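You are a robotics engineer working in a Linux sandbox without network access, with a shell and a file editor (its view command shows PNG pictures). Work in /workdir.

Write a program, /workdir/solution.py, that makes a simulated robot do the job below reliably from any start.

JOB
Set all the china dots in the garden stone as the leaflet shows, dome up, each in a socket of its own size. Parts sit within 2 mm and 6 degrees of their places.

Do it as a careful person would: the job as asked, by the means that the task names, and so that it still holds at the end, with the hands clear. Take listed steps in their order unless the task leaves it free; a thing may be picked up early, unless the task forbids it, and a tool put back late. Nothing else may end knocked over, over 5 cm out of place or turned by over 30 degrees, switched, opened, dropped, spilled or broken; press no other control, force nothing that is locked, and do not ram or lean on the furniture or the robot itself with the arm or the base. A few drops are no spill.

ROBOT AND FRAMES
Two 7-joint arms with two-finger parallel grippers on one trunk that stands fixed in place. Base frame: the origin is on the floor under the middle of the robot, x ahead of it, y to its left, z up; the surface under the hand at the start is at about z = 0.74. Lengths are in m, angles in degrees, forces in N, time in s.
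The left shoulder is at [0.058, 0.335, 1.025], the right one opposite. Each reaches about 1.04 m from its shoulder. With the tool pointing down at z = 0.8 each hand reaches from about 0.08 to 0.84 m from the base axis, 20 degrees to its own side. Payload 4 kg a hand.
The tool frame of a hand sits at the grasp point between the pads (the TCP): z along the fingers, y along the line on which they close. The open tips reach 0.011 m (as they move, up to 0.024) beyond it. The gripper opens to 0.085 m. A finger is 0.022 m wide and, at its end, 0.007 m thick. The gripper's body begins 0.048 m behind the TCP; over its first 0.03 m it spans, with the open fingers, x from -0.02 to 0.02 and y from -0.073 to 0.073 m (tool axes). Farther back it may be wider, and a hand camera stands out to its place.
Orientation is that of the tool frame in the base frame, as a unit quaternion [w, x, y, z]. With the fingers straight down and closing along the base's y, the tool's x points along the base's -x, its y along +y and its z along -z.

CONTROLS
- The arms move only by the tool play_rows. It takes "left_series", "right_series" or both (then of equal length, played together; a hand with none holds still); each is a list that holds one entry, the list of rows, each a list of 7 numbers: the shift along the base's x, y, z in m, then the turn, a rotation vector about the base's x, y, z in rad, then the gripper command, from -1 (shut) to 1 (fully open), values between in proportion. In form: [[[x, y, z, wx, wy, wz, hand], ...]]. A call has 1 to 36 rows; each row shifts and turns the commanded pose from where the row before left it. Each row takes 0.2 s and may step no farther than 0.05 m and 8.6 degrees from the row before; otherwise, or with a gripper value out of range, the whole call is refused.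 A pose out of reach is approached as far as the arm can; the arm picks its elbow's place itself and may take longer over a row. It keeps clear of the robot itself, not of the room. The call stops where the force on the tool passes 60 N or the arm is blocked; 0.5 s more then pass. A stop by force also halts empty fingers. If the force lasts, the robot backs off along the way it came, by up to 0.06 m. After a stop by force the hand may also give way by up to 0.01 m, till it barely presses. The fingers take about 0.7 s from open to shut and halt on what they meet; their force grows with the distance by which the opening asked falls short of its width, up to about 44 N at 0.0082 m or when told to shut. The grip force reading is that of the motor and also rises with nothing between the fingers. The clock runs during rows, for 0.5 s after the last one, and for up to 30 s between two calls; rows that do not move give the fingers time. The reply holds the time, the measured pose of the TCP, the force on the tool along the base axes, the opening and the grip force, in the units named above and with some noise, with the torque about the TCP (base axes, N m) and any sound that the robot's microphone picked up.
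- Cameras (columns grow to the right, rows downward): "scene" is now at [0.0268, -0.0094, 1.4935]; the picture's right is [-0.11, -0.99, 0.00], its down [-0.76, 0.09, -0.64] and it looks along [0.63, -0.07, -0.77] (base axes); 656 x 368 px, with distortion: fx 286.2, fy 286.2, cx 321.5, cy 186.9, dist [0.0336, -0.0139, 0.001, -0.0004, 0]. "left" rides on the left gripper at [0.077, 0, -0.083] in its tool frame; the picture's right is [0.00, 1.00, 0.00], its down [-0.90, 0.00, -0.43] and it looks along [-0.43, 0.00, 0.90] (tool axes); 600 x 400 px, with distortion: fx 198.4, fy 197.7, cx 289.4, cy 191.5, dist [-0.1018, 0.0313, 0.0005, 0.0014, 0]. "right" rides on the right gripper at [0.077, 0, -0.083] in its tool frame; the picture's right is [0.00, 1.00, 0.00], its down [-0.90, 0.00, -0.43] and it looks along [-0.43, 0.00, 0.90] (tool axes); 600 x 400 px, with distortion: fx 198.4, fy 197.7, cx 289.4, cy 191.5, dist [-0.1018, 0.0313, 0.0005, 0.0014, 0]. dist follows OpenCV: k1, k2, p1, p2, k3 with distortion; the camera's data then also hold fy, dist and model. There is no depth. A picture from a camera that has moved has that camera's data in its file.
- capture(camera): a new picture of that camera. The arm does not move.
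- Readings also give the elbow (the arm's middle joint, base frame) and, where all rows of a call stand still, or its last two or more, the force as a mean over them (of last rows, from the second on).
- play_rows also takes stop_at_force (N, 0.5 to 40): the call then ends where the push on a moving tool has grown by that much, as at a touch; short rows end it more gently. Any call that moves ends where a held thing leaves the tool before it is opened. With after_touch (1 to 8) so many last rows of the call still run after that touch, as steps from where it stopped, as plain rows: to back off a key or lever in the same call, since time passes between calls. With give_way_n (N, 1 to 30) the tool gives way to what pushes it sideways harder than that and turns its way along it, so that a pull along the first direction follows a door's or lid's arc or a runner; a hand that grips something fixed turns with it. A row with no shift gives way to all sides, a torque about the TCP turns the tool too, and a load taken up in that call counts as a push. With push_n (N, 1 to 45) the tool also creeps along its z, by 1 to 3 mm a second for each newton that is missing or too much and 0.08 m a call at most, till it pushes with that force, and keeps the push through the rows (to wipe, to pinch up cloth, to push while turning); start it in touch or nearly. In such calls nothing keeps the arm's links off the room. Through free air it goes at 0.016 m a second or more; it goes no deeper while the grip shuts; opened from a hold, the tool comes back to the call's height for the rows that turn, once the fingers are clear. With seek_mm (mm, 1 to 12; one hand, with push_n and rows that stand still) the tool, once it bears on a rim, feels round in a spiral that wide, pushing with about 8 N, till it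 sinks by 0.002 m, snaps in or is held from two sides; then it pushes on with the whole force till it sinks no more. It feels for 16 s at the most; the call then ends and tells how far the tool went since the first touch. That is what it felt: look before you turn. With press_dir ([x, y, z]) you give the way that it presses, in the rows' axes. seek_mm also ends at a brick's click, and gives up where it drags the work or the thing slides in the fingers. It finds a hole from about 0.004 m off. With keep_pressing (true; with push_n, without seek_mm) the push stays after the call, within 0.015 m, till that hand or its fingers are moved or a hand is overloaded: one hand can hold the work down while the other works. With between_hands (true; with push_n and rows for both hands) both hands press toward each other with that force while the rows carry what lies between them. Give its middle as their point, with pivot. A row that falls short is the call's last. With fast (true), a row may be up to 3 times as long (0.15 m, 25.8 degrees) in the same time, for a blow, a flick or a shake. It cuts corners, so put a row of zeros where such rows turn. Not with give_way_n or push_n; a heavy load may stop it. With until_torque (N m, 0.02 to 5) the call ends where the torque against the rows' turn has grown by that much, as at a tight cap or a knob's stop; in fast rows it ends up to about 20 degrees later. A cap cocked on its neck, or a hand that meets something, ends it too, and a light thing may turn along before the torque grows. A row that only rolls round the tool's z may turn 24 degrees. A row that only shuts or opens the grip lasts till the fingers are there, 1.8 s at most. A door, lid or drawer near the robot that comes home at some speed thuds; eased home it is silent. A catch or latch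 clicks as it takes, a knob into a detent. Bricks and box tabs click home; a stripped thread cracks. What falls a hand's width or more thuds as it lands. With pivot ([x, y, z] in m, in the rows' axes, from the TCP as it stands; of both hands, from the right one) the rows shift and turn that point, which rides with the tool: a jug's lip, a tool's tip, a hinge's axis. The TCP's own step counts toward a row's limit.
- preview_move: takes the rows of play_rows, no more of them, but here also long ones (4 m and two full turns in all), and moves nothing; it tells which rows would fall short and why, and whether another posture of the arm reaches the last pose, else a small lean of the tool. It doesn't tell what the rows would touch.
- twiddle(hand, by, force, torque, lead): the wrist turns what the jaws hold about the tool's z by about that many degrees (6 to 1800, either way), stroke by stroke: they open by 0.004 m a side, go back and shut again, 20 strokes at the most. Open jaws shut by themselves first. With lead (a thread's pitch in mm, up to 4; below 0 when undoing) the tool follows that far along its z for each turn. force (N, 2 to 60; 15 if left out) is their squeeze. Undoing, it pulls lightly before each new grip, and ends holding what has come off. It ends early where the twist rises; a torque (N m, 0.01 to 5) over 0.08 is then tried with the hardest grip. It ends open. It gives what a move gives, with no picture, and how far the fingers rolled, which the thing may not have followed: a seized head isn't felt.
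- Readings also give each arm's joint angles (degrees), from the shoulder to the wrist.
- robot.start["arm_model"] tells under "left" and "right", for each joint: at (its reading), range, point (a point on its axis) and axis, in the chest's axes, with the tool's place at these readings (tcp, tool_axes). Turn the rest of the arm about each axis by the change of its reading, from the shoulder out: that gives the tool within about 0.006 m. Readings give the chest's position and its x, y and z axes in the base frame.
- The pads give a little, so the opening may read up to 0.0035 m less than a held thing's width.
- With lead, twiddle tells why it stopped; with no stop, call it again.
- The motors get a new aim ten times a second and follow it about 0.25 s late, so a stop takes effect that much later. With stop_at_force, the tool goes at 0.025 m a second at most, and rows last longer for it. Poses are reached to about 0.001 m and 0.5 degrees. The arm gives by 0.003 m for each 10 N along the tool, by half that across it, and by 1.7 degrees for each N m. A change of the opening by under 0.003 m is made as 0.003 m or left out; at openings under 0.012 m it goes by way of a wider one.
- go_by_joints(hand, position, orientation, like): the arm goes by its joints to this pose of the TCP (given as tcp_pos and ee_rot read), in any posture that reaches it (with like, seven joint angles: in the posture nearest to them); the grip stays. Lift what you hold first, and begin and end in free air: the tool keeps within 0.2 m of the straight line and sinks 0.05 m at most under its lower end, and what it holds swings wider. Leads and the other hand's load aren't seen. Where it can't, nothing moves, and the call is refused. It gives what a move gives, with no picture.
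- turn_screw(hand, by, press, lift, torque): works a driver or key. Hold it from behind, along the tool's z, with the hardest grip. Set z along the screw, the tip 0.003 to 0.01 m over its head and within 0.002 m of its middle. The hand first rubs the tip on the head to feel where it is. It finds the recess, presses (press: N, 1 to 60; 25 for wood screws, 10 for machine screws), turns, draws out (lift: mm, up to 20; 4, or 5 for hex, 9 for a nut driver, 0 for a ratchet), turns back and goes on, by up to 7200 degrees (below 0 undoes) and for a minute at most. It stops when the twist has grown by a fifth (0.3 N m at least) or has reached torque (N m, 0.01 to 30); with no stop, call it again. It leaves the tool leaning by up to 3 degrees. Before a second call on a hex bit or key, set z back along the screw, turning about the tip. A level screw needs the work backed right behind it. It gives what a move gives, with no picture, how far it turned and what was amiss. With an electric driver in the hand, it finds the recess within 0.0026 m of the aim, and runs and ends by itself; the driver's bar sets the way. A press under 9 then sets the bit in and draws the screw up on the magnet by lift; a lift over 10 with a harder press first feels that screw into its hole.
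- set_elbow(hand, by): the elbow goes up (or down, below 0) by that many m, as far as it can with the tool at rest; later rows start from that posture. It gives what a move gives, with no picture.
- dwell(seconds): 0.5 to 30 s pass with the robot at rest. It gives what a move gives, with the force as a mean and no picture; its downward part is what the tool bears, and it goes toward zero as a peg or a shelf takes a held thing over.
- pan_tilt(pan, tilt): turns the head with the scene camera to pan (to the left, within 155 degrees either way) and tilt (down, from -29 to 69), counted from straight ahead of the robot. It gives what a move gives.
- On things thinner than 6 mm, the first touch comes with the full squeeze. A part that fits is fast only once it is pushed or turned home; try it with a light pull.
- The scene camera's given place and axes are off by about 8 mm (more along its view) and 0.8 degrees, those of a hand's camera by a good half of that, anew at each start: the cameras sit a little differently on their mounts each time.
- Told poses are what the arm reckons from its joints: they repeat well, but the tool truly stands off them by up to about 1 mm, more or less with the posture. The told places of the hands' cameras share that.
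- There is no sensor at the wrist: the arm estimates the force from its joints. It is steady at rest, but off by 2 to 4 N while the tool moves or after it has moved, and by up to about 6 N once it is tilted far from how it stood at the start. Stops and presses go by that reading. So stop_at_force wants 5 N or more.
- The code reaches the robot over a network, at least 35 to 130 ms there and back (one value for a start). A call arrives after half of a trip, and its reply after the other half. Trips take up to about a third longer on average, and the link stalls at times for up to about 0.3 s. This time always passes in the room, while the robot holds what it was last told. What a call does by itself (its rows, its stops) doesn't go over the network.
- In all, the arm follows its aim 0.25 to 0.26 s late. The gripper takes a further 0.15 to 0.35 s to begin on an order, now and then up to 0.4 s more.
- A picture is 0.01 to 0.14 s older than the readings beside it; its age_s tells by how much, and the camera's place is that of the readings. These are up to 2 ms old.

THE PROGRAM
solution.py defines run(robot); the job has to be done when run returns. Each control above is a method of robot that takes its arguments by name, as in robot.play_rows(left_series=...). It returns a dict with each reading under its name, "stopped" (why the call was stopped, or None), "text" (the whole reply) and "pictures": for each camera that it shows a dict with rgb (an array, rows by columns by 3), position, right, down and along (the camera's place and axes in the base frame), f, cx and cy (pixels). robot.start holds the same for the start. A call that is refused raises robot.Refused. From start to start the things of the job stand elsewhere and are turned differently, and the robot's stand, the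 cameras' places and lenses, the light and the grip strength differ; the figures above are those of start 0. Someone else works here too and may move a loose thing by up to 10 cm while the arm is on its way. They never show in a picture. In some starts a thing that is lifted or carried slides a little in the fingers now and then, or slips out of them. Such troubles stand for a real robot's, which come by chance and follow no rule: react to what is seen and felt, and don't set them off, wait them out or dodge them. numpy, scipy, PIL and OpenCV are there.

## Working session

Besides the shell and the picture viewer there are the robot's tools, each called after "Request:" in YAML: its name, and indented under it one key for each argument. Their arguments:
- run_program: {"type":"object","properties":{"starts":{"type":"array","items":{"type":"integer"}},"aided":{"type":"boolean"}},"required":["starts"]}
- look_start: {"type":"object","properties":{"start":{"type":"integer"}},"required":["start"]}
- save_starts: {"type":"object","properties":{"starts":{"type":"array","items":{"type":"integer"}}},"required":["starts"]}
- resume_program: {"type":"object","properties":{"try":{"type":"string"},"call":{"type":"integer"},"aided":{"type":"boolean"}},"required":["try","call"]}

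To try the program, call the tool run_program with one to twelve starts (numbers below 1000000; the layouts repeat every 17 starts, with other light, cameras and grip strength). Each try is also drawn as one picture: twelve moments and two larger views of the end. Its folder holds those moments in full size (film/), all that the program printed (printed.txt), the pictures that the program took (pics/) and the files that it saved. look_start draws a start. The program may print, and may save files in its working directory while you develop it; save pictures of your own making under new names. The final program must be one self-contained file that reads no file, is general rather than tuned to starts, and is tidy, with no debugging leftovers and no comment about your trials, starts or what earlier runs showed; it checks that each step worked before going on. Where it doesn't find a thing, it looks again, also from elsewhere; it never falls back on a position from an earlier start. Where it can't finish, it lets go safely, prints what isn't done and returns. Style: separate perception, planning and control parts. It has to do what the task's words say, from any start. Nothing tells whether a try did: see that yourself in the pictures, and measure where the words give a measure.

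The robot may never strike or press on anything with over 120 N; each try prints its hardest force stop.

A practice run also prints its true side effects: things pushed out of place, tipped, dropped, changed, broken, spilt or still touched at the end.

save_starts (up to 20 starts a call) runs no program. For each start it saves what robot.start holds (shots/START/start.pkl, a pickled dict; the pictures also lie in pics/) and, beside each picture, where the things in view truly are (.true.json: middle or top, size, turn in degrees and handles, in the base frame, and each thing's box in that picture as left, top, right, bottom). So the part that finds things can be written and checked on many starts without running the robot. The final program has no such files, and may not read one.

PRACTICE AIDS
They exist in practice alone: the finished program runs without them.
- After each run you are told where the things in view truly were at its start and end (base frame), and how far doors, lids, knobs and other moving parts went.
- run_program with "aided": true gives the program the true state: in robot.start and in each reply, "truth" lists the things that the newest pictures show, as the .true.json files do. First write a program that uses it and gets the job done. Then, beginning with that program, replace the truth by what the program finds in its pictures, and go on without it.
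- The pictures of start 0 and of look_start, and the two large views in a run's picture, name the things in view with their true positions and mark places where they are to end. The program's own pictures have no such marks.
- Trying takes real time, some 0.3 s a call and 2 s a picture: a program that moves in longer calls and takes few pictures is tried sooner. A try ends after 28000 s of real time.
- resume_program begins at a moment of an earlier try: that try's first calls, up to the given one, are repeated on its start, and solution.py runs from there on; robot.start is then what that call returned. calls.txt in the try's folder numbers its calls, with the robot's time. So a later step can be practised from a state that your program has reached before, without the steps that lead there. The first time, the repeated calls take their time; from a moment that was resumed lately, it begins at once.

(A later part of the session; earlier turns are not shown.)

View /tmp/a.png

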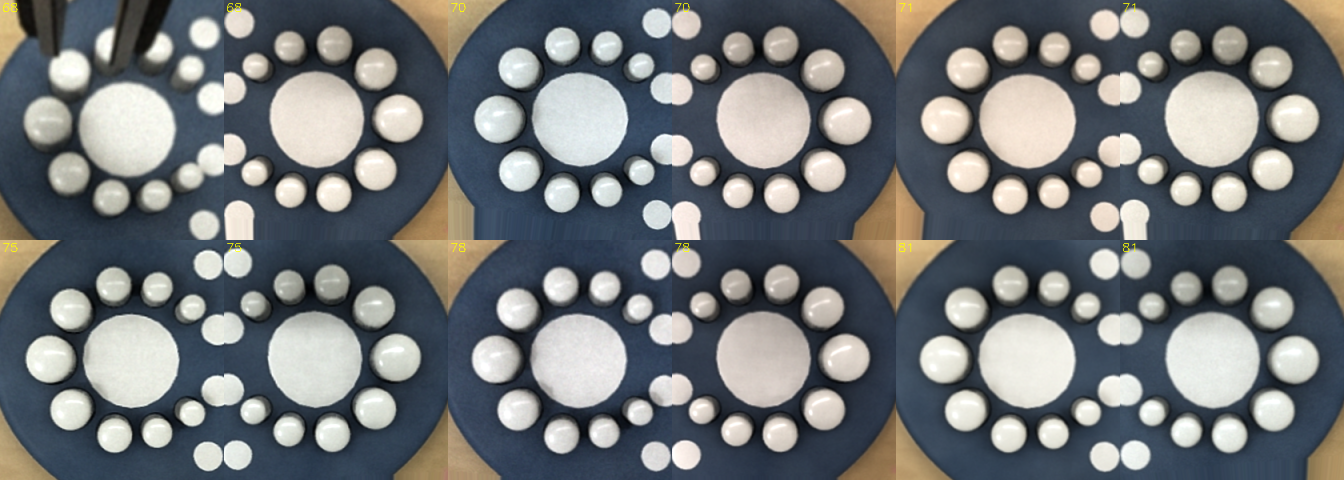

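```bash
cd /workdir && sed -n '107,116p;244,253p' runs/014_start70/trace.txt | cut -c1-150; echo; grep -m1 -B16 "don't agree" runs/014_start68/trace.txt | cut -c1-150;  echo; grep -m1 -B16 "don't agree" runs/014_start78/trace.txt | cut -c1-150; echo; grep -B12 -A3 "slid in" runs/014_start78/trace.txt | cut -c1-150
```

```text
[149]   stone ([-0.2, -0.0, 0.2], np.float64(-0.04), 411)
[150]   felt False foot-socket (ahead,side,up) [0.4, -0.0, 5.0] F [0.1, 0.1, 2.6] open 20.1
[151]   stone ([0.2, 0.2, -0.1], np.float64(0.06), 381)
[151]   foot 0.2
[153]   felt True foot-socket (ahead,side,up) [-0.3, -0.4, -2.4] F [-0.9, 0.3, 1.1] open 20.1
[154]   seek: stopped in row 2 (left hand): it sank and bears again, or is held from two sides; the commanded pose is now the measured one
[154]   felt None foot-socket (ahead,side,up) [-2.6, 0.3, -8.0] F [0.7, -0.1, 1.5] open 20.1
[157]   NOT SEATED 7
[161]   stone ([-0.9, 0.2, -0.2], np.float64(0.43), 367)
[161] == advance s1 [725.7, -279.7, 758.6] tilt 0 az 0 clock 322.0
[307]   stone ([-0.2, -0.3, -0.2], np.float64(0.03), 421)
[308]   felt False foot-socket (ahead,side,up) [0.2, 0.1, 4.8] F [0.8, 0.6, 3.2] open 20.5
[309]   stone ([0.1, -0.1, 0.1], np.float64(-0.02), 391)
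[309]   foot -0.0
[311]   felt True foot-socket (ahead,side,up) [0.4, 0.1, -2.0] F [-0.5, -1.0, 2.0] open 20.5
[312]   seek: stopped in row 2 (left hand): it sank and bears again, or is held from two sides; the commanded pose is now the measured one
[312]   felt None foot-socket (ahead,side,up) [-2.0, 0.1, -7.6] F [-0.4, 1.2, 2.7] open 20.5
[315]   NOT SEATED 11
[319]   stone ([-0.8, 0.7, -0.0], np.float64(0.52), 201)
[319] == advance s2 [635.5, 336.8, 758.4] tilt 0 az 0 clock 623.0

[49]   fit s0 [640.0, -511.8, 750.9] tilt 90 az -92 0.91 12.0 LYING
[50]   plan right pick [640.0, -513.0, 765.0] yaw -92 lean 0 put [453.0, -231.0, 765.0] yaw -40 lean 0 socket None cost 1.7
[52]   felt False  F [1.9, 0.7, 0.1] open 32.8
[53]   grip 23.5 41.3 J [-24.2, 57.7, -14.1, 68.4, 14.8, 55.4, 96.4] elbow [382.0, -480.0, 1251.0]
[57]   felt True foot [444.9, -224.8, 751.3] F [1.6, -0.9, 2.0] open 23.5
[59] == advance s0 [452.4, -230.6, 751.1] tilt 90 az -40 clock 129.9
[60]   plan right pick [464.0, -240.0, 767.0] yaw -220 lean 35 put [440.0, -184.0, 764.0] yaw -61 lean -55 socket None cost 5.2
[62]   measured s0 [453.2, -231.0, 751.1] tilt 90 az -40 0.16 surplus [-1, 0, 0, 0, 0]
[64]   fit s0 [453.1, -231.1, 751.6] tilt 90 az -40 0.84 12.0 LYING
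[65]   plan right pick [467.0, -243.0, 764.0] yaw -40 lean -55 put [510.0, -159.0, 767.0] yaw -80 lean 35 socket None cost 5.1
[67]   fit s0 [453.1, -230.9, 751.4] tilt 90 az -40 0.89 12.0 LYING
[68]   plan right pick [465.0, -241.0, 767.0] yaw -220 lean 35 put [440.0, -184.0, 764.0] yaw -61 lean -55 socket None cost 5.2
[70]   fit s0 [453.1, -231.0, 751.8] tilt 90 az -41 0.87 12.0 LYING
[71]   plan right pick [467.0, -243.0, 764.0] yaw -41 lean -55 put [510.0, -159.0, 767.0] yaw -80 lean 35 socket None cost 5.1
[73]   fit s0 [453.1, -230.9, 751.4] tilt 90 az -40 0.89 12.0 LYING
[74]   plan right pick [465.0, -241.0, 767.0] yaw -220 lean 35 put [440.0, -184.0, 764.0] yaw -61 lean -55 socket None cost 5.2
[74]   SETBACK the looks at a dot don't agree

[511]   foot -0.4
[513]   felt False foot-socket (ahead,side,up) [0.3, -0.0, -7.8] F [-3.6, -1.1, 9.3] open 12.9
[516] == advance s4 [463.0, -240.4, 745.8] tilt 90 az -42 clock 921.7
[517]   plan right pick [477.0, -253.0, 764.0] yaw -42 lean -55 put [458.0, -123.0, 767.0] yaw -74 lean 35 socket None cost 7.3
[519]   measured s4 [462.9, -240.4, 745.6] tilt 90 az -43 0.17 surplus [0, 0, 0, 0, 0]
[521]   fit s4 [463.5, -241.0, 745.8] tilt 90 az 137 0.82 6.5 LYING
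[522]   plan right pick [463.0, -241.0, 765.0] yaw -43 lean 0 put [463.0, -240.0, 765.0] yaw -87 lean 0 socket None cost 1.7
[523]   plan right pick [463.0, -241.0, 765.0] yaw -43 lean 0 put [463.0, -240.0, 765.0] yaw -87 lean 0 socket None cost 1.7
[525]   fit s4 [462.9, -240.4, 745.6] tilt 90 az -42 0.85 6.5 LYING
[526]   plan right pick [477.0, -253.0, 764.0] yaw -42 lean -55 put [458.0, -123.0, 767.0] yaw -74 lean 35 socket None cost 7.4
[527]   plan right pick [477.0, -253.0, 764.0] yaw -42 lean -55 put [458.0, -123.0, 767.0] yaw -74 lean 35 socket None cost 7.4
[529]   fit s4 [463.7, -241.1, 745.7] tilt 90 az 138 0.83 6.5 LYING
[530]   plan right pick [463.0, -241.0, 765.0] yaw -42 lean 0 put [463.0, -240.0, 765.0] yaw -87 lean 0 socket None cost 1.7
[531]   plan right pick [463.0, -241.0, 765.0] yaw -42 lean 0 put [463.0, -240.0, 765.0] yaw -87 lean 0 socket None cost 1.7
[533]   fit s4 [462.8, -240.6, 745.7] tilt 90 az -42 0.83 6.5 LYING
[534]   plan right pick [477.0, -253.0, 764.0] yaw -42 lean -55 put [458.0, -123.0, 767.0] yaw -74 lean 35 socket None cost 7.4
[534]   SETBACK the looks at a dot don't agree

[234]   felt True foot-socket (ahead,side,up) [0.0, -0.7, -8.5] F [0.2, 0.9, 0.8] open 17.3
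[237] == advance s2 [451.6, -80.1, 748.2] tilt 0 az 0 clock 423.9
[238]   plan right pick [452.0, -80.0, 773.0] yaw 13 lean 0 put [661.0, -137.0, 802.0] yaw -117 lean 0 socket 16 cost 3.3
[240]   measured s2 [451.6, -80.8, 748.5] tilt 0 az 0 0.16 surplus [0, 0, 0, 0, 0]
[242]   fit s2 [451.5, -80.8, 748.3] tilt 0 az 0 0.85 8.8 STANDING
[243]   plan right pick [452.0, -81.0, 773.0] yaw 13 lean 0 put [661.0, -137.0, 802.0] yaw -117 lean 0 socket 16 cost 3.3
[245]   felt False  F [-1.1, -0.5, 0.4] open 26.9
[246]   grip 17.3 43.8 J [14.3, 45.9, -27.9, 101.6, 31.0, 40.4, 134.0] elbow [352.0, -262.0, 1320.0]
[249]   stone ([-0.2, 0.4, -0.1], np.float64(0.03), 406)
[250]   felt False foot-socket (ahead,side,up) [0.3, -0.1, 4.3] F [1.1, -1.2, 1.0] open 17.3
[251]   stone ([0.0, 0.0, -0.1], np.float64(-0.02), 392)
[251]   foot -2.1
[251]   SETBACK a dot slid in the fingers
[254] DROP 3 size 2 [40.0, -204.0, 24.0]
[254]   MOVE FAILED right [663.0, -281.0, 834.0] yaw -115 lean 0 at [662.0, -245.0, 834.0] yaw -115 lean 0 [8.0, 51.3, 0.1, 66.0, -0.1, 62.6, 56.6]
[254]   SETBACK a dot slipped out of the fingers
```

```bash
cd /workdir && cat build.sh env.sh && wc -l src/* && cat src/f_job.py
```

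```text
#!/bin/sh
cd /workdir; cat src/a_model.py src/b_stone.py src/c_dots.py src/d_plan.py src/e_arm.py src/f_job.py > dev/lib.py
if [ "$1" = final ]; then cp dev/lib.py solution.py; else cat dev/lib.py dev/hooks.py $1 > solution.py; fi
python3 -m py_compile solution.py
export MALLOC_TRIM_THRESHOLD_=1000000000 MALLOC_MMAP_THRESHOLD_=1000000000 OMP_NUM_THREADS=1
  309 src/a_model.py
  237 src/b_stone.py
  414 src/c_dots.py
  358 src/d_plan.py
  134 src/e_arm.py
  437 src/f_job.py
 1889 total
# ======================================================================================
# The job
# ======================================================================================

class Setback(Exception):
    """A step didn't work out; the job can go on after a fresh look."""


class Job:
    TOUCH = 8.0                         # N, ends a move that may meet something
    SEATING = 12.0                      # N, guides a dot down a socket's chamfer
    SEATED_DEPTH = 5.5 * MM             # a foot that has sunk this far is in its socket
    CLOSE_LOOK = 0.23                   # the doubt under which a dot's size is trusted
    ROUGH_MISS = 0.05                   # how far off the head's camera may put the stone
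    TURNS_PER_DOT = 10
    TURNS_PER_SIZE = 50

    # Camera places in the stone's frame, for the left hand; those of the right are their mirror image.
    CALIBRATION_VIEWS = (((-0.05, 0.04, 0.20), 15, 0), ((-0.04, 0.06, 0.145), 15, 0), ((-0.13, 0.06, 0.145), 15, 28),
                         ((-0.03, 0.02, 0.16), 80, 0), ((0.02, 0.05, 0.16), 160, 0), ((-0.02, 0.07, 0.19), 25, -15))
    SURVEY_VIEWS = ((-0.03, 0.15, 0.22), (-0.03, 0.38, 0.22), (-0.24, 0.38, 0.22), (-0.24, 0.10, 0.22))
    WIDE_VIEWS = ((-0.14, 0.02, 0.15), (0.08, 0.04, 0.16), (0.08, 0.24, 0.17), (0.15, 0.42, 0.22), (-0.12, 0.52, 0.22),
                  (-0.30, 0.48, 0.22), (-0.13, 0.25, 0.17), (-0.30, 0.22, 0.20), (-0.28, 0.02, 0.20))

    def __init__(self, robot):
        self.robot = robot
        self.arms = {hand: Arm(robot, hand) for hand in HANDS}
        self.arm = None                 # the one at work; the other is parked
        self.bench = None
        self.lost_at = None             # where a dot went astray that is still to be looked for
        self.stone_lost = False

    # ---- moving ----------------------------------------------------------------------

    def hands(self):
        """Both hands, the one at work first."""
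        return sorted(HANDS, key=lambda hand: self.arms[hand] is not self.arm)

    def use(self, hand):
        if self.arm is not self.arms[hand]:
            self.park()
            self.arm = self.arms[hand]
            self.bench.stone = self.arm.stone or self.bench.stone

    def park(self):
        if self.arm:
            self.lift()
            self.arm.move(*route(self.bench, self.arm.hand, self.arm.pose, PARKED[self.arm.hand]))
            self.arm.park()
            self.arm = None

    def lift(self):
        if self.arm.pose.position[2] < travel_height(self.bench) - 3 * MM:
            self.arm.move(raised(self.bench, self.arm.pose), row_length=0.02)

    def travel(self, pose):
        """Go to above a pose."""
        if pose is None:
            raise Setback("there is no pose for the hand")
        self.lift()
        self.check_hold()
        arrived = self.arm.move(*route(self.bench, self.arm.hand, self.arm.pose, pose)[1:])
        self.check_hold()
        if not arrived:
            raise Setback("the hand didn't get where it was to go")

    def check_hold(self):
        if self.arm.held and self.arm.opening < 1.2 * self.arm.held.radius:
            self.lost_at, self.arm.held = self.arm.held_dot().middle, None
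            raise Setback("a dot slipped out of the fingers")

    # ---- looking ---------------------------------------------------------------------

    def look(self):
        view = self.arm.look()
        return view.without([dot_surface(self.arm.held_dot())]) if self.arm.held else view

    def mirrored_place(self, local):
        return self.bench.stone.to_base(np.multiply(local, [1.0, OUTWARD[self.arm.hand], 1.0]))

    def spot_the_stone(self, picture=None):
        """The stone's rough pose, from a given picture of the head's camera or else from new ones."""
        stone = picture and spot_stone(View(picture))
        for pan, tilt in ((0, 52), (-25, 48), (25, 48), (0, 65), (0, 35)):
            if stone is None:
                self.robot.pan_tilt(pan=pan, tilt=tilt)
                stone = spot_stone(View(self.robot.capture(camera="scene")["pictures"]["scene"]))
        if stone is None:
            raise Setback("the stone isn't to be seen")
        return stone

    def calibrate_hand(self):
        """Find how the hand's camera sits, and the stone's pose as this arm reckons it."""
        traces = []
        for place, turn, lean in self.CALIBRATION_VIEWS:
            pose = camera_pose(self.bench, self.arm.hand, self.mirrored_place(place), turn, lean)
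            if pose and self.attempt(self.travel, pose):
                found = find_stone(self.look(), self.bench.stone, self.ROUGH_MISS, 8.0)
                traces += [found[1]] if found else []
        mount, stone, miss = calibrate(traces, self.bench.stone) if len(traces) >= 4 else (None, None, np.inf)
        if miss > 0.35:
            self.park()
            self.bench.stone = self.spot_the_stone()
            raise Setback("the stone wasn't seen well enough to set the camera by")
        self.arm.mount, self.arm.stone, self.bench.stone = mount, stone, stone
        if level_distance(stone.origin, self.bench.frame.origin) < self.ROUGH_MISS:
            self.bench.frame = stone

    def refit_stone(self, view):
        """Measure the stone anew; returns whether it was seen, and where it was thought to be."""
        bench = self.bench
        found = fit_stone(view.without([dot_surface(dot) for dot in bench.dots()]), bench.stone, 0.5)
        if found:
            self.arm.stone = bench.stone = found[0]
        return bool(found)

    def follow_stone(self):
        """Find the stone again after it has been moved."""
        self.park()
        self.bench.stone = self.spot_the_stone()
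        for hand in HANDS:
            self.use(hand)
            self.travel(camera_pose(self.bench, hand, self.mirrored_place((-0.04, 0.04, 0.17))))
            found = find_stone(self.look(), self.bench.stone, self.ROUGH_MISS, 0.5)
            self.arm.stone = self.bench.stone = found[0] if found else self.bench.stone

    def survey(self, places):
        """Look down from these places and take note of the dots."""
        views = []
        for place in places:
            pose = camera_pose(self.bench, self.arm.hand, place)
            if pose and self.attempt(self.travel, pose):
                views.append(self.look())
        update_dots(self.bench, views)

    def survey_all(self, local_places):
        for hand in self.hands():
            self.use(hand)
            self.survey([self.mirrored_place(place) for place in local_places])

    def measure(self, dot, unlike=None):
        """Look at a dot from close above for its size and how it stands or lies; returns its sighting."""
        self.travel(look_pose(self.bench, self.arm.hand, dot.middle, unlike))
        dot.doubt = np.inf
        sightings = update_dots(self.bench, [self.look()])
        if dot.doubt == np.inf:
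            self.bench.loose = [other for other in self.bench.loose if other is not dot]
            raise Setback("a dot is no longer where it was")
        dot.doubt = min(dot.doubt, self.CLOSE_LOOK)
        return min(sightings, key=lambda sighting: sighting.miss(dot.middle))

    # ---- one dot ---------------------------------------------------------------------

    def plan(self, dot, hands, may_set):
        """The best transfer for a dot that its arm can follow, with that arm at work; else None."""
        for transfer in options(self.bench, dot, hands, may_set):
            self.use(transfer.hand)
            if self.arm.can_follow([*route(self.bench, transfer.hand, self.arm.pose, transfer.pick), transfer.pick,
                                    *route(self.bench, transfer.hand, transfer.pick, transfer.put), transfer.put]):
                return transfer
        return None

    def approach(self, dot, may_set):
        """Measure a dot from above and from over its grasp; returns the transfer that fits what is seen."""
        size = dot.size
        transfer = self.plan(dot, self.hands(), may_set)
        if transfer is None:
            self.use(nearer_hand(dot.middle))
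        self.arm.asked_opening = 2 * dot.radius + 2 * PICK_PLAY
        before = replace(dot)
        sighting = self.measure(dot, transfer and raised(self.bench, transfer.pick))
        for _ in range(4):
            if dot.size != size:
                raise Setback("a dot is of another size than it seemed")
            if transfer is None or angle_between(dot.axis, before.axis) > 10.0:
                hand = self.arm.hand
                transfer = self.plan(dot, self.hands(), may_set)
                if transfer is None:
                    return None
                if transfer.hand != hand:
                    sighting = self.measure(dot, raised(self.bench, transfer.pick))
            before = replace(dot)
            self.arm.asked_opening = transfer.width + 2 * PICK_PLAY
            self.travel(transfer.pick)
            fit = fit_dot(self.bench, sighting, [sighting.view, self.look()])
            if fit.likeness < LEAST_LIKENESS and not self.bench.is_on_paint(fit.dot):
                dot.failed.append((transfer.hand, transfer.pick))
                raise Setback("a dot isn't seen well")
            dot.become(fit.dot, dot.doubt)
            if self.bench.seat_of(dot) is not None:
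                self.bench.filled.add(self.bench.seat_of(dot))
                self.bench.loose.remove(dot)
                raise Setback("a dot that was to be taken sits in its socket already")
            if dot.size == size:
                transfer = self.plan(dot, [self.arm.hand], may_set)
                if transfer and abs(transfer.pick.lean - self.arm.pose.lean) < 12.0 and abs(transfer.pick.yaw - self.arm.pose.yaw) < 25.0:
                    return transfer
        raise Setback("the looks at a dot don't agree")

    def grasp(self, dot, transfer):
        arm = self.arm
        dot.failed.append((transfer.hand, transfer.pick))
        self.travel(transfer.pick)
        if arm.feel(transfer.pick, self.TOUCH):
            raise Setback("the fingers met something on the way down")
        arm.set_opening(0.0)
        if not 2 * dot.radius - 1.5 * MM < arm.opening < transfer.width + 0.8 * MM:
            arm.set_opening(max(arm.opening, transfer.width) + 2 * PICK_PLAY)
            raise Setback("the fingers didn't close on the dot as they should")
        dot.failed.clear()
        arm.held = dot.moved(arm.axes.T, -arm.axes.T @ arm.position)
        arm.held.middle[1] = 0.0
        self.bench.loose.remove(dot)

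    def pose_for(self, middle, like):
        """The pose, turned like another, that brings the held dot's middle to a place."""
        return Pose.bringing(self.arm.held.middle, middle, like.yaw, like.lean)

    def check_room(self, view, pose):
        """See that nothing has come to lie where the hand and its dot are to go."""
        update_dots(self.bench, [view], in_hand=1)
        dot = self.arm.held.moved(pose.axes, pose.position)
        points = np.vstack([dot_surface(dot), pose.to_base(hand_points(round(self.arm.opening, 3), RELEASE_PLAY))])
        if dot_clearance(self.bench.loose, points) < 0.0:
            raise Setback("a dot lies in the way")

    def let_go(self):
        self.arm.set_opening(self.arm.opening + 2 * RELEASE_PLAY + MM)
        self.arm.held = None
        self.lift()

    def put_down(self, transfer):
        pose = self.pose_for(transfer.result.middle, transfer.put)
        self.travel(pose)
        self.check_room(self.look(), pose)
        self.arm.feel(pose.shifted(-6 * MM * UP), self.TOUCH)
        self.check_hold()
        self.bench.loose.append(transfer.result)
        self.let_go()

    def set_in_socket(self, transfer):
        arm, bench, socket = self.arm, self.bench, transfer.socket

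        def pose_at(height):
            return self.pose_for(bench.stone.socket(socket) + (height + SHANK / 2) * UP, transfer.put)

        def sunk():
            self.check_hold()
            return bench.stone.origin[2] - arm.held_dot().foot[2] > self.SEATED_DEPTH

        self.travel(pose_at(0.0))
        view = self.look()
        if not self.refit_stone(view):
            self.stone_lost = True
            raise Setback("the stone isn't where it was")
        self.check_room(view, pose_at(-SOCKET_DEPTH))
        touched = arm.feel(pose_at(5 * MM), self.TOUCH)
        self.check_hold()
        if touched:
            raise Setback("the dot met something over its socket")
        view = arm.look()
        self.refit_stone(view.without([dot_surface(arm.held_dot())]))
        offset = foot_offset(view, arm.held_dot(), heading(arm.pose.yaw))
        if offset is None or abs(offset) > 2.0 * MM:
            raise Setback("a dot slid in the fingers")
        arm.move(pose_at(3 * MM))
        self.check_hold()
        arm.feel(pose_at(-SOCKET_DEPTH - 6 * MM), self.SEATING)
        if not sunk():
            arm.seek(self.SEATING, 3 * MM)
        if not sunk():
            raise Setback("the dot didn't sink into its socket")
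        self.let_go()
        bench.filled.add(socket)
        if not sits_in_socket([self.look()], bench, socket):
            self.check_socket(socket)

    def check_socket(self, socket):
        """Look at a socket from close above and from aside, and take note if no dot sits in it."""
        views = []
        for _ in range(2):
            self.travel(look_pose(self.bench, self.arm.hand, self.bench.stone.socket(socket), self.arm.pose if views else None))
            views.append(self.look())
        self.refit_stone(views[0])
        if not sits_in_socket(views, self.bench, socket):
            self.bench.filled.discard(socket)
            self.lost_at = self.bench.stone.socket(socket)
            raise Setback("a dot doesn't sit in its socket")

    def advance(self, dot, may_set):
        """Take a dot one transfer nearer to its socket, or out of the way."""
        dot.turns += 1
        transfer = self.approach(dot, may_set)
        if transfer is None:
            neighbour = nearest_neighbour(self.bench, dot)
            dot, transfer = neighbour, neighbour and self.approach(neighbour, False)
        if transfer is None:
            raise Setback("no way to take a dot was found")
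        self.grasp(dot, transfer)
        if transfer.socket is None:
            self.put_down(transfer)
        else:
            self.set_in_socket(transfer)
        if max(abs(transfer.pick.lean), abs(transfer.put.lean)) > 25.0:
            self.park()

    # ---- setbacks --------------------------------------------------------------------

    def attempt(self, step, *arguments):
        """Try a step; returns whether it worked."""
        try:
            step(*arguments)
        except (Setback, self.robot.Refused) as setback:
            print(f"Setback: {setback}.")
            return False
        return True

    def put_aside(self):
        """Stand or lay the held dot on a free place nearby, or else let it down where it is."""
        self.lift()
        for transfer in places_aside(self.bench, self.arm.hand, self.arm.pose, self.arm.held):
            if self.arm.held:
                self.attempt(self.put_down, transfer)
        if self.arm.held:
            self.lost_at = self.arm.held_dot().middle
            self.arm.feel(self.arm.pose.shifted(-0.09 * UP), self.TOUCH)
            self.let_go()

    def recover(self):
        """After a setback: empty the hand, straighten the arm, and look for what has gone astray."""
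        if self.arm and self.arm.held:
            self.put_aside()
        if self.arm and self.arm.strayed:
            self.park()
        if self.stone_lost:
            self.stone_lost = False
            self.attempt(self.follow_stone)
        if self.lost_at is not None:
            place, self.lost_at = self.lost_at, None
            self.use(nearer_hand(place))
            above = np.array([*place[:2], self.bench.stone.origin[2] + 0.17])
            self.survey([above, above + [-0.1, 0.05 * OUTWARD[self.arm.hand], 0.0]])

    # ---- all dots --------------------------------------------------------------------

    def candidates(self):
        return [dot for dot in self.bench.loose if dot.turns < self.TURNS_PER_DOT]

    def next_dot(self, size):
        """A stray dot on the stone, else one of this size: on the working hand's side and outermost first."""
        side = OUTWARD[self.arm.hand] if self.arm else 1.0
        dots = [dot for dot in self.candidates() if dot.size == size or self.bench.is_on_stone(dot)]
        return min(dots, key=lambda dot: (not self.bench.is_on_stone(dot), dot.middle[1] * side < 0, -abs(dot.middle[1])),
                   default=None)

    def remeasure(self, size, suspect):
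        """Look closely at the suspects among the dots till one turns out to be of this size."""
        for dot in sorted(filter(suspect, self.bench.loose), key=lambda dot: (abs(dot.size - size), -dot.doubt)):
            if self.next_dot(size) is None and dot in self.bench.loose:
                self.use(nearer_hand(dot.middle))
                self.attempt(self.measure, dot)

    def search(self, size):
        """Look for a dot of this size, ever more widely; returns whether one was found."""
        def in_surplus(dot):
            return self.bench.surplus(dot.size) > 0 and dot.doubt > self.CLOSE_LOOK

        for look in (lambda: self.remeasure(size, in_surplus), lambda: self.survey_all(self.SURVEY_VIEWS),
                     lambda: self.remeasure(size, in_surplus), lambda: self.survey_all(self.WIDE_VIEWS),
                     lambda: self.remeasure(size, lambda dot: abs(dot.size - size) < 3)):
            look()
            if self.next_dot(size) or not self.bench.free_sockets(size):
                return True
        return False

    def set_size(self, size):
        for _ in range(self.TURNS_PER_SIZE):
            if not self.bench.free_sockets(size):
                return
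            dot = self.next_dot(size)
            if dot is None:
                if not self.search(size):
                    return
            elif not self.attempt(self.advance, dot, dot.size == size):
                self.recover()

    def check_all_sockets(self):
        """Look over both halves of the stone, and more closely at any socket that is in doubt."""
        for hand in self.hands():
            self.use(hand)
            self.travel(camera_pose(self.bench, hand, self.mirrored_place((0.0, 0.09, 0.16))))
            view = self.look()
            self.refit_stone(view)
            for socket in [socket for socket in self.bench.filled if SOCKETS[socket, 1] * OUTWARD[hand] > 0]:
                if not sits_in_socket([view], self.bench, socket) and not self.attempt(self.check_socket, socket):
                    self.recover()

    def prepare(self):
        for arm in [arm for arm in self.arms.values() if not arm.park()]:
            if not arm.park():
                arm.move(arm.pose.shifted(0.05 * UP), PARKED[arm.hand])
                arm.park()
        stone = self.spot_the_stone(self.robot.start["pictures"].get("scene"))
        self.bench = Bench(stone, stone)
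        for hand in HANDS:
            for _ in range(3):
                self.use(hand)
                if self.attempt(self.calibrate_hand):
                    break
            else:
                raise Setback("a hand's camera couldn't be set by the stone")
            self.survey([self.mirrored_place(place) for place in self.SURVEY_VIEWS])

    def work(self):
        self.prepare()
        for _ in range(2):
            for size in range(len(RADII)):
                self.set_size(size)
            self.attempt(self.check_all_sockets)
            if not self.bench.free_sockets():
                break
            for dot in self.bench.loose:
                dot.turns = 0

    def run(self):
        self.attempt(self.work)
        if self.arm and self.arm.held:
            self.put_aside()
        self.park()
        empty = [SIZE_NAMES[int(SOCKETS[socket, 2])] for socket in
                 (self.bench.free_sockets() if self.bench else range(len(SOCKETS)))]
        print(f"Not done: no dot is set in {len(empty)} sockets ({', '.join(empty)})." if empty else "All dots are set.")


def run(robot):
    Job(robot).run()
```

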